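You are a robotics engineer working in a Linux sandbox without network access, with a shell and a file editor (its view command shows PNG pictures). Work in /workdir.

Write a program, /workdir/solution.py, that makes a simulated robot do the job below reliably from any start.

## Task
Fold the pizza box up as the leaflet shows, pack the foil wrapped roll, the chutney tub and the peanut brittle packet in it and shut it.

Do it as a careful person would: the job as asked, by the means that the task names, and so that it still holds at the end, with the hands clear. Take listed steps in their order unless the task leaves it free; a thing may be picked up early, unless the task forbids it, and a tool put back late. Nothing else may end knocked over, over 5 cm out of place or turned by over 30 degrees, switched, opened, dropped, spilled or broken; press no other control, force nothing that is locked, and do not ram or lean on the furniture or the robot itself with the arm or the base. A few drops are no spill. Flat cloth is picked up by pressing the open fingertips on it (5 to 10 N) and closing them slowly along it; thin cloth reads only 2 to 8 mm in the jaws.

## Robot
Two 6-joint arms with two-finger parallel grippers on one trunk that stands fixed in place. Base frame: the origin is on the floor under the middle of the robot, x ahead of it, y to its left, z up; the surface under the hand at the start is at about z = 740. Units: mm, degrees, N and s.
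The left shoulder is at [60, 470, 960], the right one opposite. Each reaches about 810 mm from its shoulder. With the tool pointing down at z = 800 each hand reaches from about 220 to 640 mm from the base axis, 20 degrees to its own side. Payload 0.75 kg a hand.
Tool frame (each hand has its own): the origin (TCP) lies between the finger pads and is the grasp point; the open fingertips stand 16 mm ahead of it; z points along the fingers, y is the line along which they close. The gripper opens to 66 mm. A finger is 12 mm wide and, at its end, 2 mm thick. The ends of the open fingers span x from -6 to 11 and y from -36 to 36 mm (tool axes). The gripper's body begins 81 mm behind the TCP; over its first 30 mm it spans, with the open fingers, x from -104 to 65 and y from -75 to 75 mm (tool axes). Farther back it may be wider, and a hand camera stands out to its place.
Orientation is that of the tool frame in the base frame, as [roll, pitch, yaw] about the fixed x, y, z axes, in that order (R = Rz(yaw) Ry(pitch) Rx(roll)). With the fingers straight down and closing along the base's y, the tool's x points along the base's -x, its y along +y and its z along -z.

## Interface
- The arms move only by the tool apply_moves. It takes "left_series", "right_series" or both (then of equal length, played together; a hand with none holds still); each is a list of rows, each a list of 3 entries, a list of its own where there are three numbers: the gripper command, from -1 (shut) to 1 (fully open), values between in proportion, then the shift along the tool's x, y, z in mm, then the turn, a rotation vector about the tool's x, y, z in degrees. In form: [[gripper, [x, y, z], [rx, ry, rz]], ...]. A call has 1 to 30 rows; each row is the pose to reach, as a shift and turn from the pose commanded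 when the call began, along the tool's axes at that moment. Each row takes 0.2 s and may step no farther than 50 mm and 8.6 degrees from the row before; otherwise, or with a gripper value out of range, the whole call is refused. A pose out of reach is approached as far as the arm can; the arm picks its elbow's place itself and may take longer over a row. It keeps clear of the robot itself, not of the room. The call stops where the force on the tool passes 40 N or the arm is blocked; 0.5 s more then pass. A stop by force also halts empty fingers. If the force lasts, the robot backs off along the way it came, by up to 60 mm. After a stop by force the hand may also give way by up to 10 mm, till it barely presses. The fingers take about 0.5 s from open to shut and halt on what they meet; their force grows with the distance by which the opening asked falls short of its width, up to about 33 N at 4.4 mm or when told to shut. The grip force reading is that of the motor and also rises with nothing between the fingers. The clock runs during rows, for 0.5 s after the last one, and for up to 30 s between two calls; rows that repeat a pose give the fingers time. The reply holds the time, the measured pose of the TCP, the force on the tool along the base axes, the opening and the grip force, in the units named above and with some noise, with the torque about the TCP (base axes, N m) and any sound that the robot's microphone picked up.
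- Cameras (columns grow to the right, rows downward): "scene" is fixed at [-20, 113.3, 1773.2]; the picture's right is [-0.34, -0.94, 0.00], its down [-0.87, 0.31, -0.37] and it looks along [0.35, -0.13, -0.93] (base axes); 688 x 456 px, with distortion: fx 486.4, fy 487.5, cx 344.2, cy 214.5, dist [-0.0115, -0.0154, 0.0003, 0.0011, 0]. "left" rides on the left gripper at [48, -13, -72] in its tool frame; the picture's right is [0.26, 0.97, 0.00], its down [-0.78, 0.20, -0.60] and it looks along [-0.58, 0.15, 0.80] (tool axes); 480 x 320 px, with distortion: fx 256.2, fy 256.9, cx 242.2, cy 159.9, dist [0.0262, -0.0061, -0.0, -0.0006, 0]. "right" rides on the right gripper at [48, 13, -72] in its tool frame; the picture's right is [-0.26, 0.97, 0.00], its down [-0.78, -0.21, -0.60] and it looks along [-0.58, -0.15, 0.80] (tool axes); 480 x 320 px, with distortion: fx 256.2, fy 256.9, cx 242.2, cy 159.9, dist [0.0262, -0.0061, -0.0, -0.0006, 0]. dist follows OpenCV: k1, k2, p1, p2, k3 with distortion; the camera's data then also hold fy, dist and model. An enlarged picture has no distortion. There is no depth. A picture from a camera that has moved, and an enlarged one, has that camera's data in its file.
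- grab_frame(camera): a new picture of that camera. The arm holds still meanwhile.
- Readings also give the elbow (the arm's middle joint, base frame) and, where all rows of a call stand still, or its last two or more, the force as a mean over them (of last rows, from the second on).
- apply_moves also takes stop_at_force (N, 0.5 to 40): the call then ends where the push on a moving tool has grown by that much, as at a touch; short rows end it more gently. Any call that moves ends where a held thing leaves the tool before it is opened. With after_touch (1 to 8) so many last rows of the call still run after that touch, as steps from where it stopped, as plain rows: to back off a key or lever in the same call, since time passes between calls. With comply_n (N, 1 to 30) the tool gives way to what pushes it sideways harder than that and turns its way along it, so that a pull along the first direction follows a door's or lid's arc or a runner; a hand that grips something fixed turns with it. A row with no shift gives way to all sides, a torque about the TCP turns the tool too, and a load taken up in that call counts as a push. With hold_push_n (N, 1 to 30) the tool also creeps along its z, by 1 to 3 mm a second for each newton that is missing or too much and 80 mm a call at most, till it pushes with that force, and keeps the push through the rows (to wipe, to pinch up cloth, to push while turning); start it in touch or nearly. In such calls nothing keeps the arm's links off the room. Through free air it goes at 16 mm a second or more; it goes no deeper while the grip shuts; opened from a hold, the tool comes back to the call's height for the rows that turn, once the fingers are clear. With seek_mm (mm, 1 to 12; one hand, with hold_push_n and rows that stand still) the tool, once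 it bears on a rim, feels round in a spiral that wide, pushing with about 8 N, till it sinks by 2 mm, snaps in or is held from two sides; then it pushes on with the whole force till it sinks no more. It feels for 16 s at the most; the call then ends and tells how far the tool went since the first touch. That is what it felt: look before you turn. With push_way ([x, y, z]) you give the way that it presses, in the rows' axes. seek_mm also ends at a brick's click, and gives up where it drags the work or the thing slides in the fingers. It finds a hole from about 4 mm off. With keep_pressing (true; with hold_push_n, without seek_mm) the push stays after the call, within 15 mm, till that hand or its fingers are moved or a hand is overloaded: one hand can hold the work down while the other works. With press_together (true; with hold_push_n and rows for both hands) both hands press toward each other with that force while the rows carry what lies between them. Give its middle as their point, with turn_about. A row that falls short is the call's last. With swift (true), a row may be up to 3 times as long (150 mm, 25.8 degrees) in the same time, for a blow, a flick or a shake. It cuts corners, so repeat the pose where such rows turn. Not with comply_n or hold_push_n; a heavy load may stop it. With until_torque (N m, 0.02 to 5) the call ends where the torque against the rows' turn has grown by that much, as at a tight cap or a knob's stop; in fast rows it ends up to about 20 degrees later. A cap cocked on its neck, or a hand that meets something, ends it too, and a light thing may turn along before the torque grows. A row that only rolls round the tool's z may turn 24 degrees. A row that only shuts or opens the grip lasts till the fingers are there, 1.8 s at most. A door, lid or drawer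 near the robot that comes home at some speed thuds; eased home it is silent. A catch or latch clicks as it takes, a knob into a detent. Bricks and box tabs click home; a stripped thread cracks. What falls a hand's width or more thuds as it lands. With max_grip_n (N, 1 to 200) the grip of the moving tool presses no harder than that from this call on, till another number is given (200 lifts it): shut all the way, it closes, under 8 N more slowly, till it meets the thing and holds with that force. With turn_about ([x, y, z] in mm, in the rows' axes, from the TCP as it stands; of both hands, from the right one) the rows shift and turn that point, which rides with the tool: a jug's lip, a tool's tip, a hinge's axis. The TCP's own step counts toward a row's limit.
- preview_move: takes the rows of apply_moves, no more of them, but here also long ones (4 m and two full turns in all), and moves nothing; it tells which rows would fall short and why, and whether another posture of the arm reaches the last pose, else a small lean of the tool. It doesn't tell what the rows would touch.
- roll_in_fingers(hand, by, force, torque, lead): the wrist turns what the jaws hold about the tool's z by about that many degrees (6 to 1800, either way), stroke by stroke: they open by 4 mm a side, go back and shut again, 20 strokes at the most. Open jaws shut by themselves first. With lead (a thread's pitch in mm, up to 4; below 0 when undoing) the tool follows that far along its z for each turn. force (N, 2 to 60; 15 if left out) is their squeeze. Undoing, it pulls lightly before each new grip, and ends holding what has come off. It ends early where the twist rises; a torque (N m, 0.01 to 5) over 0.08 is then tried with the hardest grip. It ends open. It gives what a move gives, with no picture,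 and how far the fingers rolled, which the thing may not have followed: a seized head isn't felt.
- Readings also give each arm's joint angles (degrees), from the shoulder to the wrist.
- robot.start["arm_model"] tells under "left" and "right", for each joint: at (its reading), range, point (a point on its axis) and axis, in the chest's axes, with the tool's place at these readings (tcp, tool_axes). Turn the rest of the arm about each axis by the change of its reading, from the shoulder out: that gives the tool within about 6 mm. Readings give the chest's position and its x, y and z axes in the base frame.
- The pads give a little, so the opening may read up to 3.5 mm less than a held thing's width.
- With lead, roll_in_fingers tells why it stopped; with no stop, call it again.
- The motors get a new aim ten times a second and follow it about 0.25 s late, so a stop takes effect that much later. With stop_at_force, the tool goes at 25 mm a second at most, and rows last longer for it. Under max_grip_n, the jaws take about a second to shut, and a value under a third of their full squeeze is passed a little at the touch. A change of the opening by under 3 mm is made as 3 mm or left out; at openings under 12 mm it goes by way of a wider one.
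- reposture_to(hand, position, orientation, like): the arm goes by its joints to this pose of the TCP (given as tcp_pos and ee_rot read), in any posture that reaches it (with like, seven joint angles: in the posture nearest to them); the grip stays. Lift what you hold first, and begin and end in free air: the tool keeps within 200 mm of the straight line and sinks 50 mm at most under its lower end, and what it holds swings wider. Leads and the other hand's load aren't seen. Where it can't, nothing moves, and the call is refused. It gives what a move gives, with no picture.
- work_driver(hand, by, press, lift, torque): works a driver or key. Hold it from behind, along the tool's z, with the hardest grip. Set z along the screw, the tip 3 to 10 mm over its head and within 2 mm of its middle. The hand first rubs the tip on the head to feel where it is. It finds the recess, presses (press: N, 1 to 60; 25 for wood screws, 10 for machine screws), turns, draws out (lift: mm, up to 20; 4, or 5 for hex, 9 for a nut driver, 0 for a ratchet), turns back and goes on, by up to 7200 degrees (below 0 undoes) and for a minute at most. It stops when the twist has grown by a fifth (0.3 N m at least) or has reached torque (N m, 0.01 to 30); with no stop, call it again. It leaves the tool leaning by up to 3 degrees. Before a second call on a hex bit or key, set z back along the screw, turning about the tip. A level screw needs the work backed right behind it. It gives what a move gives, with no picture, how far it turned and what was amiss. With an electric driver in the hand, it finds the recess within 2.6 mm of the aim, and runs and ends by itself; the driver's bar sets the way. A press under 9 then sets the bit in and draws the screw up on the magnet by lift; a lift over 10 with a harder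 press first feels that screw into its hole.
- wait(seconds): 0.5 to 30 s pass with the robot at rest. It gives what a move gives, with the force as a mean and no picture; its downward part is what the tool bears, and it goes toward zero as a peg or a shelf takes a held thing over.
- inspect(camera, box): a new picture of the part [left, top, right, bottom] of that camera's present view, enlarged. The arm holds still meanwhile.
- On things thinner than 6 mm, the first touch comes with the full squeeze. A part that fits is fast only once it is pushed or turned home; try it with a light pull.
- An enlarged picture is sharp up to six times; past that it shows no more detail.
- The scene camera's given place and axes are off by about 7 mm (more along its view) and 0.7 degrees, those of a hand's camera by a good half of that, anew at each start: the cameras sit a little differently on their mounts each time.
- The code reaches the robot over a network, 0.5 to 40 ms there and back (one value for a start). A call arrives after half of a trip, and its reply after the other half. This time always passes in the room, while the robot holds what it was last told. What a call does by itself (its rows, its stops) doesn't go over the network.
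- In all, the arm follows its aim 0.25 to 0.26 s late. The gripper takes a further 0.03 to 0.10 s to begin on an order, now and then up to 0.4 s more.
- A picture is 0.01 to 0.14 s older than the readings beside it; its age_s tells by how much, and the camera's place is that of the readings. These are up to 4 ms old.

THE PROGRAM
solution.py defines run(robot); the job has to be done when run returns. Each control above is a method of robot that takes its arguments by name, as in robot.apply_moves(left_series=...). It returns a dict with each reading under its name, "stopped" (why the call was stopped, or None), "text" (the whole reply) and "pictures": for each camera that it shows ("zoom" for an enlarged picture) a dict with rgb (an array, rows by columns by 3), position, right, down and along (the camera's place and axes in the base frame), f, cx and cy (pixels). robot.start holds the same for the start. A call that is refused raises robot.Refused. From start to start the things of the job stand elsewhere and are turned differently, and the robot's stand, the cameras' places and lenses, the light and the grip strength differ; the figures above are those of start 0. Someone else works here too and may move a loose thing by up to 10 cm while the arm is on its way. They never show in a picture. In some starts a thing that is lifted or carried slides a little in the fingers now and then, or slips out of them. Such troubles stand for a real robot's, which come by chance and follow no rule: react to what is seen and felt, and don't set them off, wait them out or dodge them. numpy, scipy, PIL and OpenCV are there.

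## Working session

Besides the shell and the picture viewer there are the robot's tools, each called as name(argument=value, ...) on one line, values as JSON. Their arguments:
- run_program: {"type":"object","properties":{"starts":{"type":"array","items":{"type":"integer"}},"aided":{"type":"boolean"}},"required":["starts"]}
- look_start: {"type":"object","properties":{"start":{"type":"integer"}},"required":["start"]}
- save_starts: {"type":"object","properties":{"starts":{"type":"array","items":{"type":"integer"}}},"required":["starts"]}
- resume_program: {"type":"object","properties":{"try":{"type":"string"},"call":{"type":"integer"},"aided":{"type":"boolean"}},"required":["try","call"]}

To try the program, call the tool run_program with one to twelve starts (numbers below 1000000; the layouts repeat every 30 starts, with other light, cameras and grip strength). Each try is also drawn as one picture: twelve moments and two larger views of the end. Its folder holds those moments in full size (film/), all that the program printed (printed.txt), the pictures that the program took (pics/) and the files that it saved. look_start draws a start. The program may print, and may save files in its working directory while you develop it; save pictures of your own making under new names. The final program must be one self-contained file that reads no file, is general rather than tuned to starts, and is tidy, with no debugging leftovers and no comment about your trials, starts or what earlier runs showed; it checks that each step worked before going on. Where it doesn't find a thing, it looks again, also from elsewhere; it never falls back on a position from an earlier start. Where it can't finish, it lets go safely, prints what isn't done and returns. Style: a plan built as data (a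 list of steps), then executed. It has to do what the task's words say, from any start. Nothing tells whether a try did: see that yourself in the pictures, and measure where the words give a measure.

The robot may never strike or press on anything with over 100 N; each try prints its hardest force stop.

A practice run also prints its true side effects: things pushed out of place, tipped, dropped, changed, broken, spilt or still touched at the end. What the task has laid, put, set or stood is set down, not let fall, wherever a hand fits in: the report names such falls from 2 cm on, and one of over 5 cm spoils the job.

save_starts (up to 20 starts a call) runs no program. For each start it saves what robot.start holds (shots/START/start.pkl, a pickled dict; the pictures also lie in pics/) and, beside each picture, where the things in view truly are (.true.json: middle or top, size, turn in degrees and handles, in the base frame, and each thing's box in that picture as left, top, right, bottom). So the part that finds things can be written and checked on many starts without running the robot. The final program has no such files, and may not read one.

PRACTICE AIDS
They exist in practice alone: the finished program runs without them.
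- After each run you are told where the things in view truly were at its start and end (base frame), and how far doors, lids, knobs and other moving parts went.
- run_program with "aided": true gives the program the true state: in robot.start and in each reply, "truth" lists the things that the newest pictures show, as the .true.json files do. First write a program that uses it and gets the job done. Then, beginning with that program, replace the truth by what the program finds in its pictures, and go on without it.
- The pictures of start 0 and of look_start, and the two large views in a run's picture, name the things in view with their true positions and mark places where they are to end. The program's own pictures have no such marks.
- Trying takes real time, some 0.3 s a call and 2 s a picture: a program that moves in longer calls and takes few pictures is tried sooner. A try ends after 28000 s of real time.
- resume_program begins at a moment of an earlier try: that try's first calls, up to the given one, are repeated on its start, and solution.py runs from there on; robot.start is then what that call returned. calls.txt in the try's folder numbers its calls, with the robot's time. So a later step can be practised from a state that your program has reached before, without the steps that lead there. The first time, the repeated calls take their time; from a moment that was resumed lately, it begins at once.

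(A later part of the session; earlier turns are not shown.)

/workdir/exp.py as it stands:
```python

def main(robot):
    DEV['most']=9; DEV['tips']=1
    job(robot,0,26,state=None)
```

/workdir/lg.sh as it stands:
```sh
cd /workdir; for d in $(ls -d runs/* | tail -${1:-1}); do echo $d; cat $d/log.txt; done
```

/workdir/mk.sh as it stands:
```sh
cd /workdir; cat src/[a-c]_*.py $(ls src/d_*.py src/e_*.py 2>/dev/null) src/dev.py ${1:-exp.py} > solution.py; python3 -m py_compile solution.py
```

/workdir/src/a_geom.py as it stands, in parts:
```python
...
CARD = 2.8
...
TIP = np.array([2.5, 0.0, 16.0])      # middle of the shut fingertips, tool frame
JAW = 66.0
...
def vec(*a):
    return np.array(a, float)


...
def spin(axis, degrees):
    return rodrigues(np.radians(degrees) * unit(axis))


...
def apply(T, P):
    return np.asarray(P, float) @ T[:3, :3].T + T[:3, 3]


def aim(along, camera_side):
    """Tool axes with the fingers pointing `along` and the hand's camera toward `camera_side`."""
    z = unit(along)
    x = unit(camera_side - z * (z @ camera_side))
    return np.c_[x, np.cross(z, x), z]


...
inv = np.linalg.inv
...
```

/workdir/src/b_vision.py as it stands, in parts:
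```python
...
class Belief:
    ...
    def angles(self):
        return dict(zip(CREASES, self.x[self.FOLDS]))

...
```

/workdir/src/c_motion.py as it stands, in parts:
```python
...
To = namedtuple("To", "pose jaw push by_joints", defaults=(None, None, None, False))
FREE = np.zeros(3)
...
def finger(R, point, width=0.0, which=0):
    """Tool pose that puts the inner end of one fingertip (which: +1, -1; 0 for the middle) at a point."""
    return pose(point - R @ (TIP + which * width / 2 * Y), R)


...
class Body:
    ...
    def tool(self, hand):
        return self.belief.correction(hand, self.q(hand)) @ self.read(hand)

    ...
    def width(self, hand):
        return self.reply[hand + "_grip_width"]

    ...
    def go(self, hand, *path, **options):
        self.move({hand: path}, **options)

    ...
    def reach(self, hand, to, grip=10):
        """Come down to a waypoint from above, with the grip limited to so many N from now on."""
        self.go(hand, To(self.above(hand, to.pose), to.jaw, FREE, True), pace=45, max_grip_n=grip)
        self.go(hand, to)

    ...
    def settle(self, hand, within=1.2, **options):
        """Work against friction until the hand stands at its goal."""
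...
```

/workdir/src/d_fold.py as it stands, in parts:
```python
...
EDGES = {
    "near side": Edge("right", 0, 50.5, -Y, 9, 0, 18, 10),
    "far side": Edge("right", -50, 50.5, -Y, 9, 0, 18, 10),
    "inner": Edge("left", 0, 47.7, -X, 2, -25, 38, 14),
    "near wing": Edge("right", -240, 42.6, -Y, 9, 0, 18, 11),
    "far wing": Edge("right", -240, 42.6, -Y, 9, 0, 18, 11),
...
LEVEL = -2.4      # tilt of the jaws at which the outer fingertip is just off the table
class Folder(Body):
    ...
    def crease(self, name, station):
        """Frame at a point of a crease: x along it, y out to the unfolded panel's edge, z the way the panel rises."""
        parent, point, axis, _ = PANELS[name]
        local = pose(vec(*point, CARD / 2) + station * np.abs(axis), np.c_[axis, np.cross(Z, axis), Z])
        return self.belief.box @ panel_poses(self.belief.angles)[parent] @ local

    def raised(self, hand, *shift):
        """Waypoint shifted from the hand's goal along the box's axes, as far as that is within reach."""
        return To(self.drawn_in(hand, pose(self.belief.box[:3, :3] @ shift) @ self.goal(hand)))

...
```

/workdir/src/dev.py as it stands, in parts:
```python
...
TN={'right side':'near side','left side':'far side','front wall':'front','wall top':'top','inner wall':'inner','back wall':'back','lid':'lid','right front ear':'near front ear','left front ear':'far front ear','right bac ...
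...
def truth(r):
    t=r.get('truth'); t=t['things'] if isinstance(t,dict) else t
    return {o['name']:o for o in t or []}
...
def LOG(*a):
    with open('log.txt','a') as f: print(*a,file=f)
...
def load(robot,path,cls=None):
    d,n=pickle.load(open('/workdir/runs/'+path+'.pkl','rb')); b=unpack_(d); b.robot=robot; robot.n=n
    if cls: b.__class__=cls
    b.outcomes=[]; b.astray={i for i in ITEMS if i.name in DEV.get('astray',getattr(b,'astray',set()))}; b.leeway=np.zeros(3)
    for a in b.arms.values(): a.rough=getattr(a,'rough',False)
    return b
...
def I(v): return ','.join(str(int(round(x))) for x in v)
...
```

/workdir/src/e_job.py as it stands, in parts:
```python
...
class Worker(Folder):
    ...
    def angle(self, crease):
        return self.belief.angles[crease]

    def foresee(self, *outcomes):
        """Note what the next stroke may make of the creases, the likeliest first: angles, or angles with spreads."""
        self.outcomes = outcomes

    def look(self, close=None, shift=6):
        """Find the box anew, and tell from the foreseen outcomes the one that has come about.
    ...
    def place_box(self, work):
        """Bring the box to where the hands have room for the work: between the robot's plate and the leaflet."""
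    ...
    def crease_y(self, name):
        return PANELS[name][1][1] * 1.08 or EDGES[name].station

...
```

```bash
cd /workdir && cat > tmp/lift.py <<'E'
def fine(b,h,tag,name):
    B=inv(b.belief.box); T=B@b.tool(h); w=b.width(h); t=truth(b.reply); k=[k for k,v in TN.items() if v==name][0]
    LOG(b.robot.n,tag,apply(T,TIP+w/2*Y),apply(T,TIP-w/2*Y),'w',w,b.reply[h+'_grip_force'],'F',I(b.reply[h+'_contact_force']),'a',t.get('pizza box '+k,{}).get('now'),t.get('pizza box',{}).get('centre'))
def lift(self,name,grip=10,press=22,steps=None,stance=None,pace=8,squeeze=7.0,level0=LEVEL,out=3,top=None,station=None):
    hand, st, length, camera, stance0, lean, least, _ = EDGES[name]; stance=stance or stance0; station=st if station is None else station
    rest, F = max(0.0, self.belief.angles[name]), self.crease(name, station)
    side, outward = np.sign(F[:3, 0] @ camera), F[:3, 1]
    R = spin(Y, -side * lean) @ aim(-Z, side * X)
    def at(tilt, jaw, height=0.0):
        return F @ finger(spin(X, tilt) @ R, vec(0, -stance, height + CARD / 2), jaw, -np.sign(R[1, 1]))
    def span(tilt):
        rise = np.sin(np.radians(rest - LEVEL)) + stance / length * np.sin(np.radians(tilt - LEVEL))
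        return length * np.sqrt(1 - rise ** 2) + stance * np.cos(np.radians(tilt))
    def slant():
        across = self.tool(hand)[:3, 1]
        return np.degrees(np.arcsin(across[2] * np.sign(across @ outward)))
    def stage(tilt, squeeze=squeeze):
        jaw = span(tilt) + slack
        return To(at(tilt, jaw), min(jaw - squeeze, JAW))
    level, slack, snug = level0, 0.0, span(level0)
    wide = min(JAW, snug + 7)
    self.reach(hand, To(at(level, wide, 8), wide),grip)
    self.settle(hand)
    self.go(hand, To(at(level, wide)), To(push=-7 * Z), pace=6)
    self.go(hand, To(at(level, snug), snug), To(), To(push=-press * Z - out * outward), pace=6)
    for _ in range(3):
        if abs(slant() - level0) < 0.35: break
        level -= slant() - level0
        self.go(hand, To(at(level, snug)))
    fine(self,hand,'level %.1f %.1f'%(level,slant()),name)
    self.go(hand, stage(level, 10), To(), To())
    fine(self,hand,'grip %.1f'%slant(),name)
    slack = np.clip(self.width(hand) - snug, -5, 2)
    top = top or max(least, np.interp(rest, (0, 5, 12), (18, 27, 36)))
    for t in steps or []:
        self.go(hand,stage(t),pace=pace); fine(self,hand,'t %d %.1f'%(t,slant()),name)
    self.go(hand, *([] if steps else [stage(top / 2)]), stage(top), *[To()] * 5, pace=pace)
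    fine(self,hand,'top',name)
    self.go(hand, stage(top / 2), stage(top / 2, -5), To(push=FREE), pace=10)
    self.go(hand, self.raised(hand, 0, 0, 10), self.raised(hand, 0, 0, 75))
def trial(w,name,**k):
    LOG('--',name,k); w.place_box(name); w.foresee({name: (w.angle(name) + 8, 10)}); lift(w,name,**k); w.look(('right',w.crease_y(name)))
E
(cat tmp/lift.py; cat <<'E'
def main(robot):
    DEV['dump']=0; DEV['tips']=0
    w=load(robot,'101_start78/s17',Worker)
    trial(w,'near wing',steps=[-1,0,1,2,3,4,6,8,10,14])
    trial(w,'far wing',steps=[-1,0,1,2,3,4,6,8,10,14])
E
) > exp.py; sh mk.sh
```

```text
(no output)
```

resume_program(try="101_start78", call=493, aided=true)

```text
start 78: the program ran to its end; ended at 1176 s after 61 calls; force stops 0; side effects: none; picture: runs/102_start78/film.png
truly, at the start (base frame, mm): pizza box middle [249.0, -238.0, 741.0], turned 170.0 degrees; foil wrapped roll middle [535.0, 38.0, 752.0], turned 145.0 degrees; pizza box inside top [249.0, -240.0, 743.0], turned 170.0 degrees; chutney tub middle [449.0, -65.0, 752.0], turned -12.0 degrees; peanut brittle packet middle [262.0, 76.0, 749.0], turned -91.0 degrees; pizza box left side middle [354.0, -257.0, 741.0], turned to -0.0 degrees (shut 90.0, open 0.0); pizza box left back ear middle [335.0, -367.0, 741.0], turned to 0.0 degrees (shut 90.0, open 0.0); pizza box left front ear middle [374.0, -146.0, 741.0], turned to -0.0 degrees (shut 90.0, open 0.0); pizza box back wall middle [229.0, -349.0, 741.0], turned to -0.0 degrees (shut 90.0, open 0.0); pizza box left lid wing middle [305.0, -474.0, 741.0], turned to 0.0 degrees (shut 90.0, open 0.0); pizza box front wall middle [269.0, -128.0, 741.0], turned to -0.0 degrees (shut 90.0, open 0.0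); leaflet middle [661.0, -312.0, 873.0], turned -73.0 degrees; pizza box inner wall middle [279.0, -71.0, 741.0], turned to -0.0 degrees (shut 90.0, open 0.0); pizza box wall top middle [274.0, -99.0, 741.0], turned to -0.0 degrees (shut 90.0, open 0.0); pizza box lid middle [211.0, -454.0, 741.0], turned to 0.0 degrees (shut 90.0, open 0.0); pizza box lid flap middle [193.0, -555.0, 741.0], turned to 0.0 degrees (shut 90.0, open 0.0)
truly, at the end (base frame, mm): pizza box middle [347.0, 62.0, 742.0], turned -179.0 degrees; foil wrapped roll middle [532.0, 213.0, 752.0], turned -180.0 degrees; pizza box inside top [347.0, 60.0, 743.0], turned -179.0 degrees; chutney tub middle [413.0, 221.0, 752.0], turned -41.0 degrees; peanut brittle packet middle [269.0, 215.0, 749.0], turned -179.0 degrees; pizza box lid flap middle [353.0, -260.0, 742.0], turned to 0.2 degrees (shut 90.0, open 0.0); pizza box wall top middle [345.0, 145.0, 793.0], turned to 86.8 degrees (shut 90.0, open 0.0); pizza box front wall middle [345.0, 149.0, 767.0], turned to 89.4 degrees (shut 90.0, open 0.0); pizza box inner wall middle [345.0, 141.0, 768.0], turned to 92.3 degrees (shut 90.0, open 0.0); pizza box left front ear middle [397.0, 146.0, 767.0], turned to 89.6 degrees (shut 90.0, open 0.0)
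truly, parts that move: pizza box left side turns from 90 (shut) to 0 (open) degrees: -0 at the start, -0 to 140.2 on the way, 89.2 at the end; pizza box left back ear turns from 90 (shut) to 0 (open) degrees: 0 at the start, -11.6 to 145.6 on the way, 78.2 at the end; pizza box left front ear turns from 90 (shut) to 0 (open) degrees: -0 at the start, -11.6 to 145.9 on the way, 89.6 at the end; pizza box back wall turns from 90 (shut) to 0 (open) degrees: -0 at the start, -1.2 to 0.9 on the way, -0.1 at the end; pizza box left lid wing turns from 90 (shut) to 0 (open) degrees: 0 at the start, 0 to 14.1 on the way, 0.1 at the end; pizza box front wall turns from 90 (shut) to 0 (open) degrees: -0 at the start, -0.2 to 90.6 on the way, 89.4 at the end; pizza box inner wall turns from 90 (shut) to 0 (open) degrees: -0 at the start, -0 to 141.4 on the way, 92.3 at the end; pizza box wall top turns from 90 (shut) to 0 (open) degrees: -0 at the start, -0.6 to 90.3 on the way, 86.8 at the end
```

```bash
cd /workdir && sh lg.sh | cut -c1-170
```

```text
runs/102_start78
-- near wing {'steps': [-1, 0, 1, 2, 3, 4, 6, 8, 10, 14]}
499 level -2.4 -2.4 [-118.8 -242.4   -1.2] [ -67.7 -242.4    0.9] w 51.2 0.0 F 0,2,8 a 0.1 [371.0, 65.0, 742.0]
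500 grip -2.5 [-118.2 -242.4   -1.4] [ -68.2 -242.3    0.8] w 50.0 8.2 F 0,2,10 a 0.2 [371.0, 65.0, 742.0]
501 t -1 -0.8 [-117.8 -242.1    0.3] [ -70.6 -242.1    0.9] w 47.2 8.8 F -3,-4,12 a 2.2 [371.0, 65.0, 742.0]
502 t 0 0.3 [-117.5 -242.     1.3] [ -72.  -241.9    1. ] w 45.5 8.3 F -5,-3,10 a 3.4 [372.0, 65.0, 742.0]
503 t 1 1.0 [-117.6 -241.9    1.7] [ -72.4 -241.7    1. ] w 45.2 7.9 F -7,-7,9 a 4.1 [372.0, 65.0, 742.0]
504 t 2 2.2 [-117.6 -241.8    2.7] [ -73.2 -241.7    1. ] w 44.5 5.0 F -7,-7,9 a 5.4 [372.0, 65.0, 742.0]
505 t 3 3.1 [-117.5 -242.2    3.5] [ -73.1 -242.     1.1] w 44.5 5.0 F -6,-5,6 a 6.4 [372.0, 65.0, 742.0]
506 t 4 3.9 [-117.5 -242.1    4.1] [ -73.6 -242.     1.1] w 44.0 4.1 F -7,-6,9 a 6.8 [372.0, 65.0, 742.0]
507 t 6 6.0 [-116.2 -242.1    5.6] [ -73.6 -242.     1.1] w 42.8 0.1 F -6,-4,7 a 0.3 [372.0, 65.0, 742.0]
508 t 8 8.2 [-116.1 -241.9    7.3] [ -73.8 -241.7    1.2] w 42.8 0.1 F -6,-6,7 a 0.3 [372.0, 65.0, 742.0]
509 t 10 10.2 [-115.6 -242.1    8.9] [ -73.8 -242.     1.3] w 42.5 0.0 F -7,-6,8 a 0.3 [372.0, 65.0, 742.0]
510 t 14 14.2 [-114.7 -242.    12. ] [ -73.2 -242.     1.6] w 42.8 0.1 F -7,-5,7 a 0.3 [372.0, 65.0, 742.0]
511 top [-113.7 -241.9   14.9] [ -73.2 -241.8    1.9] w 42.5 0.0 F -7,-5,6 a 0.3 [372.0, 65.0, 742.0]
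518 look 99/94 378,62,0 e3,-5,-1 ns=90 fs=90 front=90/89 top=90/89 inner=90/90 nfe=90/90 ffe=90 nbe=85 fbe=85
-- far wing {'steps': [-1, 0, 1, 2, 3, 4, 6, 8, 10, 14]}
528 look 99 351,58,1 e3,-4,-0 ffe=90/90
535 level -2.4 -2.5 [  69.8 -241.3    0.9] [ 120.7 -241.5   -1.3] w 51.0 0.0 F 6,2,15 a 0.1 [348.0, 62.0, 742.0]
536 grip -2.7 [  69.9 -241.4    0.9] [ 120.3 -241.5   -1.5] w 50.5 7.9 F 1,-1,14 a 0.0 [348.0, 62.0, 742.0]
537 t -1 -1.2 [  69.7 -241.6    1. ] [ 120.2 -241.8   -0.1] w 50.5 7.9 F 11,6,11 a 1.8 [348.0, 62.0, 742.0]
538 t 0 -0.1 [  69.5 -241.7    0.9] [ 119.7 -241.8    0.7] w 50.2 9.8 F 9,4,8 a 3.1 [348.0, 62.0, 742.0]
539 t 1 0.7 [  69.2 -241.8    0.8] [ 119.4 -242.     1.4] w 50.2 9.5 F 11,7,8 a 4.0 [348.0, 62.0, 742.0]
540 t 2 1.5 [  68.9 -241.9    0.8] [ 119.1 -242.1    2.1] w 50.2 9.0 F 12,8,7 a 5.0 [348.0, 61.0, 742.0]
541 t 3 2.4 [  68.8 -242.1    0.7] [ 118.8 -242.4    2.8] w 50.0 9.0 F 10,6,10 a 6.1 [348.0, 61.0, 742.0]
542 t 4 3.5 [  68.9 -241.8    0.9] [ 118.8 -242.1    4. ] w 50.0 9.4 F 11,6,8 a 7.3 [348.0, 61.0, 742.0]
543 t 6 5.5 [  68.9 -241.9    1. ] [ 118.7 -242.2    5.7] w 50.0 8.8 F 11,8,9 a 9.7 [348.0, 61.0, 742.0]
544 t 8 7.3 [  69.1 -241.9    1.1] [ 118.7 -242.2    7.4] w 50.0 8.0 F 10,7,8 a 11.8 [348.0, 61.0, 742.0]
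545 t 10 9.6 [  69. -242.    1.] [ 118.1 -242.2    9.3] w 49.8 7.9 F 10,6,8 a 14.1 [348.0, 61.0, 742.0]
546 t 14 13.5 [  69.5 -242.2    1.1] [ 111.6 -242.3   11.2] w 43.2 0.0 F 7,5,10 a 0.1 [348.0, 61.0, 742.0]
547 top [  69.7 -242.4    1.3] [ 110.7 -242.6   14.2] w 43.0 0.1 F 7,6,8 a 0.1 [348.0, 61.0, 742.0]
554 look 98/96 350,57,0 e3,-5,-1 top=90/87
END sim 1175.7 real 40 cpu 2
```

```bash
cd /workdir && (cat tmp/lift.py; cat <<'E'
def main(robot):
    DEV['dump']=0; DEV['tips']=0
    w=load(robot,'101_start78/s17',Worker)
    for n in ('near wing','far wing','flap'): trial(w,n,steps=[2,9,14],grip=14,press=32,out=7)
E
) > exp.py; sh mk.sh
```

```text
(no output)
```

resume_program(try="101_start78", call=493, aided=true)

```text
start 78: the program ran to its end; ended at 1204 s after 66 calls; force stops 0; side effects: none; picture: runs/103_start78/film.png
truly, at the start (base frame, mm): pizza box middle [249.0, -238.0, 741.0], turned 170.0 degrees; foil wrapped roll middle [535.0, 38.0, 752.0], turned 145.0 degrees; pizza box inside top [249.0, -240.0, 743.0], turned 170.0 degrees; chutney tub middle [449.0, -65.0, 752.0], turned -12.0 degrees; peanut brittle packet middle [262.0, 76.0, 749.0], turned -91.0 degrees; pizza box left side middle [354.0, -257.0, 741.0], turned to -0.0 degrees (shut 90.0, open 0.0); pizza box left back ear middle [335.0, -367.0, 741.0], turned to 0.0 degrees (shut 90.0, open 0.0); pizza box left front ear middle [374.0, -146.0, 741.0], turned to -0.0 degrees (shut 90.0, open 0.0); pizza box back wall middle [229.0, -349.0, 741.0], turned to -0.0 degrees (shut 90.0, open 0.0); pizza box left lid wing middle [305.0, -474.0, 741.0], turned to 0.0 degrees (shut 90.0, open 0.0); pizza box front wall middle [269.0, -128.0, 741.0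], turned to -0.0 degrees (shut 90.0, open 0.0); leaflet middle [661.0, -312.0, 873.0], turned -73.0 degrees; pizza box inner wall middle [279.0, -71.0, 741.0], turned to -0.0 degrees (shut 90.0, open 0.0); pizza box wall top middle [274.0, -99.0, 741.0], turned to -0.0 degrees (shut 90.0, open 0.0); pizza box lid middle [211.0, -454.0, 741.0], turned to 0.0 degrees (shut 90.0, open 0.0); pizza box lid flap middle [193.0, -555.0, 741.0], turned to 0.0 degrees (shut 90.0, open 0.0)
truly, at the end (base frame, mm): pizza box middle [347.0, 64.0, 742.0], turned -179.0 degrees; foil wrapped roll middle [532.0, 213.0, 752.0], turned -180.0 degrees; pizza box inside top [347.0, 63.0, 743.0], turned -179.0 degrees; chutney tub middle [413.0, 221.0, 752.0], turned -41.0 degrees; peanut brittle packet middle [269.0, 215.0, 749.0], turned -179.0 degrees; pizza box lid flap middle [350.0, -257.0, 744.0], turned to 8.2 degrees (shut 90.0, open 0.0); pizza box wall top middle [347.0, 148.0, 793.0], turned to 86.9 degrees (shut 90.0, open 0.0); pizza box front wall middle [347.0, 151.0, 767.0], turned to 89.4 degrees (shut 90.0, open 0.0); pizza box inner wall middle [347.0, 144.0, 768.0], turned to 92.3 degrees (shut 90.0, open 0.0); pizza box left front ear middle [399.0, 148.0, 767.0], turned to 89.6 degrees (shut 90.0, open 0.0)
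truly, parts that move: pizza box left side turns from 90 (shut) to 0 (open) degrees: -0 at the start, -0 to 89.3 on the way, 89.2 at the end; pizza box left back ear turns from 90 (shut) to 0 (open) degrees: 0 at the start, 0 to 78.2 on the way, 78.2 at the end; pizza box left front ear turns from 90 (shut) to 0 (open) degrees: -0 at the start, -0 to 89.6 on the way, 89.6 at the end; pizza box back wall turns from 90 (shut) to 0 (open) degrees: -0 at the start, -0.1 to -0 on the way, -0 at the end; pizza box left lid wing turns from 90 (shut) to 0 (open) degrees: 0 at the start, 0 to 13.8 on the way, 3 at the end; pizza box front wall turns from 90 (shut) to 0 (open) degrees: -0 at the start, -0 to 89.5 on the way, 89.4 at the end; pizza box inner wall turns from 90 (shut) to 0 (open) degrees: -0 at the start, -0 to 92.3 on the way, 92.3 at the end; pizza box wall top turns from 90 (shut) to 0 (open) degrees: -0 at the start, -0 to 88.9 on the way, 86.9 at the end
```

```bash
cd /workdir && sh lg.sh | cut -c1-150
```

```text
runs/103_start78
-- near wing {'steps': [2, 9, 14], 'grip': 14, 'press': 32, 'out': 7}
500 level -2.4 -2.7 [-119.2 -241.2   -1.6] [ -67.5 -241.1    0.8] w 51.8 0.2 F -2,1,17 a 0.1 [371.0, 65.0, 742.0]
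501 grip -2.5 [-118.9 -241.2   -1.5] [ -67.5 -241.1    0.7] w 51.5 11.4 F -5,-4,18 a 0.3 [371.0, 65.0, 742.0]
502 t 2 2.0 [-118.7 -241.2    2.9] [ -67.6 -241.1    1.1] w 51.2 13.5 F -7,-6,18 a 5.9 [371.0, 65.0, 742.0]
503 t 9 8.7 [-117.8 -241.1    8.7] [ -67.5 -240.9    1. ] w 50.8 11.4 F -7,-6,16 a 13.9 [371.0, 65.0, 742.0]
504 t 14 13.6 [-116.4 -241.2   13. ] [ -67.6 -241.2    1.2] w 50.2 12.0 F -7,-5,16 a 19.8 [371.0, 65.0, 742.0]
505 top [-111.9 -240.8   15.2] [ -68.5 -240.9    1.5] w 45.5 0.0 F -5,-4,16 a 4.1 [371.0, 65.0, 742.0]
512 look 98/95 376,61,-0 e4,-5,-0 ns=90 fs=90 front=90/89 top=90/89 inner=90/90 nfe=90/90 ffe=90 nbe=85 fbe=85 nw=4
-- far wing {'steps': [2, 9, 14], 'grip': 14, 'press': 32, 'out': 7}
521 look 99 352,56,1 e4,-5,-0 ffe=90/90
527 level -2.4 -2.6 [  67.1 -242.1    0.6] [ 118.5 -242.5   -1.8] w 51.5 1.5 F 12,5,24 a 0.4 [349.0, 60.0, 742.0]
528 grip -2.6 [  67.  -242.2    0.4] [ 118.2 -242.6   -1.9] w 51.2 12.5 F 9,3,25 a 0.4 [349.0, 60.0, 742.0]
529 t 2 1.2 [  64.6 -243.     0.9] [ 115.8 -243.8    2. ] w 51.2 12.0 F 12,7,11 a 5.2 [348.0, 60.0, 742.0]
530 t 9 8.3 [  63.7 -243.7    0.9] [ 113.9 -244.6    8.2] w 50.8 12.0 F 11,7,12 a 13.8 [348.0, 60.0, 742.0]
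531 t 14 13.4 [  64.9 -244.4    0.8] [ 108.5 -244.8   11.2] w 44.8 0.0 F 6,3,11 a 2.9 [347.0, 60.0, 742.0]
532 top [  64.8 -244.4    1.3] [ 107.5 -244.7   14.6] w 44.8 0.0 F 6,5,14 a 3.0 [347.0, 60.0, 742.0]
539 look 98/96 350,56,-0 e3,-4,-0 fw=3
-- flap {'steps': [2, 9, 14], 'grip': 14, 'press': 32, 'out': 7}
547 level -2.0 -2.5 [   0.3 -290.9    0.5] [   0.  -342.4   -1.7] w 51.5 0.0 F -6,-7,22 a 0.5 [347.0, 61.0, 742.0]
548 grip -2.2 [   0.3 -290.9    0.6] [   0.  -341.9   -1.3] w 51.0 10.9 F -4,-5,22 a 1.0 [347.0, 61.0, 742.0]
549 t 2 1.9 [   0.4 -290.8    0.7] [   0.1 -341.5    2.4] w 50.8 12.9 F -6,-8,22 a 6.0 [347.0, 61.0, 742.0]
550 t 9 8.4 [   0.2 -290.8    0.5] [  -0.1 -340.7    7.9] w 50.5 11.2 F -6,-8,23 a 13.9 [347.0, 61.0, 742.0]
551 t 14 13.5 [   0.4 -290.8    1. ] [   0.2 -339.4   12.6] w 50.0 11.7 F -4,-7,24 a 20.0 [347.0, 61.0, 742.0]
552 top [   0.4 -291.     1.2] [   0.1 -337.9   16. ] w 49.2 11.6 F -4,-7,22 a 24.7 [347.0, 61.0, 742.0]
559 look 98/96 351,60,-0 e4,-4,-1 flap=9/8
END sim 1204.1 real 62 cpu 2
```

```bash
cd /workdir && (cat tmp/lift.py; cat <<'E'
def main(robot):
    DEV['dump']=0; DEV['tips']=0
    w=load(robot,'101_start78/s17',Worker)
    for n in ('near wing','far wing'): trial(w,n,steps=[6,9,11,13,15,17],grip=14,press=32,out=5,level0=-3.6)
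    for n in ('far wing',): trial(w,n,grip=14,press=32,out=5)
E
) > exp.py; sh mk.sh
```

```text
(no output)
```

resume_program(try="101_start78", call=493, aided=true)

```text
start 78: the program ran to its end; ended at 1192 s after 68 calls; force stops 0; side effects: none; picture: runs/104_start78/film.png
truly, at the start (base frame, mm): pizza box middle [249.0, -238.0, 741.0], turned 170.0 degrees; foil wrapped roll middle [535.0, 38.0, 752.0], turned 145.0 degrees; pizza box inside top [249.0, -240.0, 743.0], turned 170.0 degrees; chutney tub middle [449.0, -65.0, 752.0], turned -12.0 degrees; peanut brittle packet middle [262.0, 76.0, 749.0], turned -91.0 degrees; pizza box left side middle [354.0, -257.0, 741.0], turned to -0.0 degrees (shut 90.0, open 0.0); pizza box left back ear middle [335.0, -367.0, 741.0], turned to 0.0 degrees (shut 90.0, open 0.0); pizza box left front ear middle [374.0, -146.0, 741.0], turned to -0.0 degrees (shut 90.0, open 0.0); pizza box back wall middle [229.0, -349.0, 741.0], turned to -0.0 degrees (shut 90.0, open 0.0); pizza box left lid wing middle [305.0, -474.0, 741.0], turned to 0.0 degrees (shut 90.0, open 0.0); pizza box front wall middle [269.0, -128.0, 741.0], turned to -0.0 degrees (shut 90.0, open 0.0); leaflet middle [661.0, -312.0, 873.0], turned -73.0 degrees; pizza box inner wall middle [279.0, -71.0, 741.0], turned to -0.0 degrees (shut 90.0, open 0.0); pizza box wall top middle [274.0, -99.0, 741.0], turned to -0.0 degrees (shut 90.0, open 0.0); pizza box lid middle [211.0, -454.0, 741.0], turned to 0.0 degrees (shut 90.0, open 0.0); pizza box lid flap middle [193.0, -555.0, 741.0], turned to 0.0 degrees (shut 90.0, open 0.0)
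truly, at the end (base frame, mm): pizza box middle [342.0, 60.0, 742.0], turned 178.0 degrees; foil wrapped roll middle [532.0, 213.0, 752.0], turned -180.0 degrees; pizza box inside top [342.0, 59.0, 743.0], turned 178.0 degrees; chutney tub middle [413.0, 221.0, 752.0], turned -41.0 degrees; peanut brittle packet middle [269.0, 215.0, 749.0], turned -179.0 degrees; pizza box lid flap middle [332.0, -261.0, 742.0], turned to 0.3 degrees (shut 90.0, open 0.0); pizza box wall top middle [345.0, 144.0, 793.0], turned to 87.0 degrees (shut 90.0, open 0.0); pizza box front wall middle [345.0, 147.0, 767.0], turned to 89.4 degrees (shut 90.0, open 0.0); pizza box inner wall middle [345.0, 140.0, 768.0], turned to 92.2 degrees (shut 90.0, open 0.0)
truly, parts that move: pizza box left side turns from 90 (shut) to 0 (open) degrees: -0 at the start, -0 to 89.3 on the way, 89.2 at the end; pizza box left back ear turns from 90 (shut) to 0 (open) degrees: 0 at the start, 0 to 78.2 on the way, 78.2 at the end; pizza box left front ear turns from 90 (shut) to 0 (open) degrees: -0 at the start, -0 to 89.6 on the way, 89.6 at the end; pizza box back wall turns from 90 (shut) to 0 (open) degrees: -0 at the start, -0.1 to 0.1 on the way, -0 at the end; pizza box left lid wing turns from 90 (shut) to 0 (open) degrees: 0 at the start, 0 to 37.2 on the way, 14.6 at the end; pizza box front wall turns from 90 (shut) to 0 (open) degrees: -0 at the start, -0 to 89.6 on the way, 89.4 at the end; pizza box inner wall turns from 90 (shut) to 0 (open) degrees: -0 at the start, -0 to 92.2 on the way, 92.2 at the end; pizza box wall top turns from 90 (shut) to 0 (open) degrees: -0 at the start, -0 to 88.9 on the way, 87 at the end
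```

```bash
cd /workdir && sh lg.sh | cut -c1-120
```

```text
runs/104_start78
-- near wing {'steps': [6, 9, 11, 13, 15, 17], 'grip': 14, 'press': 32, 'out': 5, 'level0': -3.6}
499 level -3.6 -3.3 [-121.2 -241.9   -2.1] [ -69.3 -242.     0.9] w 52.0 0.3 F -2,-2,22 a 0.1 [371.0, 65.0, 741.0]
500 grip -3.2 [-120.4 -241.8   -1.9] [ -73.7 -241.5    0.7] w 46.8 12.1 F -3,2,26 a 0.2 [371.0, 65.0, 742.0]
501 t 6 6.4 [-120.1 -241.7    5.8] [ -74.2 -241.4    0.7] w 46.2 12.6 F -12,-11,25 a 10.8 [371.0, 65.0, 742.0]
502 t 9 9.2 [-119.4 -241.8    8.4] [ -73.8 -241.5    1. ] w 46.2 11.7 F -11,-8,23 a 14.0 [371.0, 65.0, 742.0]
503 t 11 11.4 [-119.  -241.8   10. ] [ -73.9 -241.5    0.9] w 46.0 11.1 F -11,-10,24 a 16.5 [371.0, 65.0, 742.0]
504 t 13 13.6 [-118.  -241.2   11.6] [ -73.4 -241.1    0.8] w 45.8 12.7 F -11,-8,24 a 18.7 [371.0, 65.0, 742.0]
505 t 15 15.2 [-117.7 -241.2   13.1] [ -73.4 -241.     1.1] w 45.8 12.4 F -10,-8,23 a 20.5 [372.0, 65.0, 742.0]
506 t 17 17.1 [-117.  -241.1   14.7] [ -73.5 -240.9    1.3] w 45.5 12.3 F -11,-9,23 a 22.5 [372.0, 65.0, 742.0]
507 top [-116.5 -241.1   15.4] [ -73.3 -240.9    1.1] w 45.5 11.4 F -11,-9,24 a 23.7 [372.0, 65.0, 742.0]
514 look 99/94 380,62,-1 e4,-5,-1 ns=90 fs=90 front=90/89 top=90/89 inner=90/90 nfe=90/90 ffe=90 nbe=85 fbe=85 nw=7
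-- far wing {'steps': [6, 9, 11, 13, 15, 17], 'grip': 14, 'press': 32, 'out': 5, 'level0': -3.6}
523 look 99 351,57,0 e4,-4,-1 ffe=90/90
529 level -4.1 -3.5 [  72.2 -240.2    1.1] [ 123.6 -240.1   -2.1] w 51.5 0.5 F -2,-4,24 a 0.2 [347.0, 61.0, 741.0]
530 grip -3.5 [  77.2 -240.3    0.8] [ 121.6 -240.2   -2. ] w 44.5 7.4 F 7,4,24 a 0.2 [349.0, 61.0, 742.0]
531 t 6 5.6 [  70.7 -243.2    0.9] [ 112.3 -244.1    5. ] w 41.8 8.8 F 12,8,11 a 9.2 [347.0, 61.0, 742.0]
532 t 9 8.5 [  70.1 -243.5    0.9] [ 111.4 -244.4    7.1] w 41.8 8.3 F 12,6,12 a 12.1 [346.0, 60.0, 742.0]
533 t 11 10.3 [  70.2 -243.4    1.1] [ 111.  -244.3    8.6] w 41.5 7.9 F 12,8,12 a 13.9 [346.0, 60.0, 742.0]
534 t 13 12.4 [  69.4 -243.8    1.4] [ 109.9 -244.7   10.4] w 41.5 7.3 F 10,5,12 a 16.1 [346.0, 60.0, 742.0]
535 t 15 14.4 [  69.4 -244.     1.1] [ 109.6 -244.8   11.4] w 41.5 7.4 F 9,5,14 a 17.9 [346.0, 60.0, 742.0]
536 t 17 16.2 [  69.2 -244.1    1.2] [ 109.  -245.    12.8] w 41.5 7.5 F 9,6,12 a 19.7 [346.0, 60.0, 742.0]
537 top [  69.4 -243.9    1.2] [ 109.  -244.7   13.7] w 41.5 6.9 F 9,6,12 a 20.9 [346.0, 60.0, 742.0]
544 look 98/96 348,56,-1 e4,-4,-1 fw=7
-- far wing {'grip': 14, 'press': 32, 'out': 5}
552 level -1.8 -2.4 [  66.5 -241.8    0.7] [ 116.6 -242.7   -1.4] w 50.2 0.0 F 11,8,9 a 6.3 [343.0, 59.0, 741.0]
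553 grip -2.2 [  69.2 -243.3    0.6] [ 113.  -243.7   -1.1] w 43.8 8.3 F 9,5,11 a 7.0 [342.0, 59.0, 742.0]
554 top [  67.5 -245.2    1.4] [ 102.6 -245.9   20.5] w 40.0 8.3 F 5,2,13 a 37.2 [342.0, 59.0, 742.0]
561 look 98/94 346,56,-3 e4,-4,-1 fw=15
END sim 1192.1 real 56 cpu 2
```

```bash
cd /workdir && (cat tmp/lift.py; cat <<'E'
def main(robot):
    DEV['dump']=0; DEV['tips']=0
    w=load(robot,'101_start78/s17',Worker)
    for n in ('near wing','far wing','flap'): trial(w,n,steps=[9,14,19,24,29],grip=12,press=30,out=4,stance=4,top=34)
E
) > exp.py; sh mk.sh
```

```text
(no output)
```

resume_program(try="101_start78", call=493, aided=true)

```text
start 78: the program ran to its end; ended at 1212 s after 71 calls; force stops 0; side effects: none; picture: runs/105_start78/film.png
truly, at the start (base frame, mm): pizza box middle [249.0, -238.0, 741.0], turned 170.0 degrees; foil wrapped roll middle [535.0, 38.0, 752.0], turned 145.0 degrees; pizza box inside top [249.0, -240.0, 743.0], turned 170.0 degrees; chutney tub middle [449.0, -65.0, 752.0], turned -12.0 degrees; peanut brittle packet middle [262.0, 76.0, 749.0], turned -91.0 degrees; pizza box left side middle [354.0, -257.0, 741.0], turned to -0.0 degrees (shut 90.0, open 0.0); pizza box left back ear middle [335.0, -367.0, 741.0], turned to 0.0 degrees (shut 90.0, open 0.0); pizza box left front ear middle [374.0, -146.0, 741.0], turned to -0.0 degrees (shut 90.0, open 0.0); pizza box back wall middle [229.0, -349.0, 741.0], turned to -0.0 degrees (shut 90.0, open 0.0); pizza box left lid wing middle [305.0, -474.0, 741.0], turned to 0.0 degrees (shut 90.0, open 0.0); pizza box front wall middle [269.0, -128.0, 741.0], turned to -0.0 degrees (shut 90.0, open 0.0); leaflet middle [661.0, -312.0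, 873.0], turned -73.0 degrees; pizza box inner wall middle [279.0, -71.0, 741.0], turned to -0.0 degrees (shut 90.0, open 0.0); pizza box wall top middle [274.0, -99.0, 741.0], turned to -0.0 degrees (shut 90.0, open 0.0); pizza box lid middle [211.0, -454.0, 741.0], turned to 0.0 degrees (shut 90.0, open 0.0); pizza box lid flap middle [193.0, -555.0, 741.0], turned to 0.0 degrees (shut 90.0, open 0.0)
truly, at the end (base frame, mm): pizza box middle [349.0, 66.0, 742.0], turned -179.0 degrees; foil wrapped roll middle [532.0, 213.0, 752.0], turned -180.0 degrees; pizza box inside top [349.0, 65.0, 743.0], turned -179.0 degrees; chutney tub middle [413.0, 221.0, 752.0], turned -41.0 degrees; peanut brittle packet middle [269.0, 215.0, 749.0], turned -179.0 degrees; pizza box lid flap middle [354.0, -255.0, 747.0], turned to 15.1 degrees (shut 90.0, open 0.0); pizza box wall top middle [348.0, 150.0, 793.0], turned to 86.7 degrees (shut 90.0, open 0.0); pizza box front wall middle [348.0, 153.0, 767.0], turned to 89.4 degrees (shut 90.0, open 0.0); pizza box inner wall middle [348.0, 146.0, 768.0], turned to 92.5 degrees (shut 90.0, open 0.0); pizza box left front ear middle [400.0, 150.0, 767.0], turned to 89.6 degrees (shut 90.0, open 0.0)
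truly, parts that move: pizza box left side turns from 90 (shut) to 0 (open) degrees: -0 at the start, -0 to 89.3 on the way, 89.2 at the end; pizza box left back ear turns from 90 (shut) to 0 (open) degrees: 0 at the start, 0 to 78.2 on the way, 78.2 at the end; pizza box left front ear turns from 90 (shut) to 0 (open) degrees: -0 at the start, -0 to 89.6 on the way, 89.6 at the end; pizza box back wall turns from 90 (shut) to 0 (open) degrees: -0 at the start, -0.2 to -0 on the way, -0 at the end; pizza box left lid wing turns from 90 (shut) to 0 (open) degrees: 0 at the start, 0 to 12.6 on the way, 0.3 at the end; pizza box front wall turns from 90 (shut) to 0 (open) degrees: -0 at the start, -0 to 90 on the way, 89.4 at the end; pizza box inner wall turns from 90 (shut) to 0 (open) degrees: -0 at the start, -0 to 92.5 on the way, 92.5 at the end; pizza box wall top turns from 90 (shut) to 0 (open) degrees: -0 at the start, -0 to 88.9 on the way, 86.7 at the end
```

```bash
cd /workdir && sh lg.sh | cut -c1-120; (cat tmp/lift.py; cat <<'E'
def main(robot):
    DEV['dump']=0; DEV['tips']=0
    w=load(robot,'101_start78/s17',Worker)
    for n in ('near wing','far wing','flap'): trial(w,n,steps=[9,14,19,24,29],grip=10,press=30,out=4,stance=6,top=34,level0=-3.2)
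E
) > exp.py; sh mk.sh
```

```text
runs/105_start78
-- near wing {'steps': [9, 14, 19, 24, 29], 'grip': 12, 'press': 30, 'out': 4, 'stance': 4, 'top': 34}
498 level -2.4 -2.5 [-119.9 -241.4   -1.2] [ -73.4 -241.     0.8] w 46.5 0.1 F -5,-5,21 a 0.2 [371.0, 65.0, 742.0]
499 grip -2.5 [-118.8 -241.4   -1.2] [ -73.6 -241.     0.8] w 45.2 10.2 F -4,-2,22 a 0.3 [371.0, 65.0, 742.0]
500 t 9 9.1 [-118.  -241.1    8. ] [ -73.5 -240.7    0.9] w 45.0 9.6 F -7,-7,20 a 12.6 [371.0, 65.0, 742.0]
501 t 14 14.1 [-116.7 -241.    11.9] [ -73.6 -240.6    1. ] w 44.5 10.1 F -8,-7,21 a 17.8 [371.0, 65.0, 742.0]
502 t 19 18.6 [-109.6 -240.7   13.3] [ -74.7 -240.5    1.6] w 36.8 0.2 F -4,-5,16 a 3.7 [370.0, 65.0, 742.0]
503 t 24 23.4 [-108.  -240.7   16.1] [ -74.5 -240.6    1.5] w 36.5 0.0 F -6,-4,17 a 3.7 [370.0, 65.0, 742.0]
504 t 29 28.3 [-106.7 -240.8   18.8] [ -74.5 -240.7    1.5] w 36.5 0.0 F -5,-3,15 a 3.7 [370.0, 65.0, 742.0]
505 top [-104.5 -240.8   21.9] [ -74.3 -240.7    1.9] w 36.2 0.0 F -6,-4,16 a 3.7 [370.0, 65.0, 742.0]
512 look 98/95 376,61,-1 e3,-5,-1 ns=90 fs=90 front=90/89 top=90/89 inner=90/90 nfe=90/90 ffe=90 nbe=85 fbe=85 nw=4
-- far wing {'steps': [9, 14, 19, 24, 29], 'grip': 12, 'press': 30, 'out': 4, 'stance': 4, 'top': 34}
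522 look 99 352,59,-0 e4,-4,-1 top=90/87 inner=90/92 ffe=90/90
529 level -2.4 -2.4 [  73.7 -240.7    0.8] [ 120.5 -240.9   -1.1] w 46.8 4.4 F 3,1,22 a 0.1 [349.0, 63.0, 742.0]
530 grip -2.3 [  73.8 -240.8    0.7] [ 120.3 -241.1   -1.2] w 46.5 10.0 F 6,2,22 a 0.1 [349.0, 63.0, 742.0]
531 t 9 8.8 [  72.2 -241.9    1.1] [ 117.6 -242.4    8.1] w 46.0 9.7 F 11,8,11 a 12.6 [349.0, 62.0, 742.0]
532 t 14 13.3 [  72.3 -242.1    1. ] [ 110.1 -242.3    9.9] w 38.8 0.1 F 8,6,11 a 0.1 [349.0, 62.0, 742.0]
533 t 19 18.4 [  72.6 -242.2    1.4] [ 109.1 -242.4   13.5] w 38.5 0.1 F 7,6,12 a 0.1 [349.0, 62.0, 742.0]
534 t 24 23.3 [  72.3 -242.2    1.5] [ 107.6 -242.3   16.7] w 38.5 0.0 F 6,5,11 a 0.1 [349.0, 62.0, 742.0]
535 t 29 28.2 [  72.2 -242.3    1.5] [ 106.1 -242.4   19.7] w 38.5 0.1 F 5,5,12 a 0.1 [349.0, 62.0, 742.0]
536 top [  72.2 -242.2    1.8] [ 104.1 -242.3   22.8] w 38.2 0.1 F 6,4,9 a 0.1 [349.0, 62.0, 742.0]
543 look 99/96 352,59,-0 e3,-4,-1
-- flap {'steps': [9, 14, 19, 24, 29], 'grip': 12, 'press': 30, 'out': 4, 'stance': 4, 'top': 34}
550 level -2.4 -2.4 [  -2.8 -297.7    0.8] [  -3.3 -344.5   -1.2] w 46.8 0.1 F 1,-2,17 a 0.2 [349.0, 63.0, 742.0]
551 grip -2.4 [  -2.7 -298.1    0.6] [  -3.2 -343.1   -1.3] w 45.0 10.1 F 1,-2,20 a 0.3 [349.0, 63.0, 742.0]
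552 t 9 9.1 [  -2.7 -298.1    0.7] [  -3.1 -342.1    7.7] w 44.5 9.9 F -4,-4,20 a 12.7 [349.0, 63.0, 742.0]
553 t 14 14.1 [  -2.5 -298.2    0.9] [  -2.9 -341.1   11.7] w 44.2 9.2 F -7,-7,19 a 18.0 [349.0, 63.0, 742.0]
554 t 19 19.0 [  -2.4 -298.1    1.2] [  -2.7 -339.7   15.6] w 44.0 9.3 F -4,-6,19 a 23.3 [349.0, 63.0, 742.0]
555 t 24 24.2 [  -2.1 -301.2    1.5] [  -2.4 -338.2   18.1] w 40.5 9.0 F -6,-8,19 a 26.8 [349.0, 63.0, 742.0]
556 t 29 28.8 [  -2.3 -301.1    1.5] [  -2.6 -336.6   21. ] w 40.5 8.8 F -6,-9,19 a 31.3 [349.0, 63.0, 742.0]
557 top [  -2.2 -301.1    1.6] [  -2.5 -334.4   24.1] w 40.2 8.0 F -7,-10,18 a 36.6 [349.0, 63.0, 742.0]
564 look 98/94 352,62,0 e3,-4,-1 flap=16/15
END sim 1212.1 real 62 cpu 2
```

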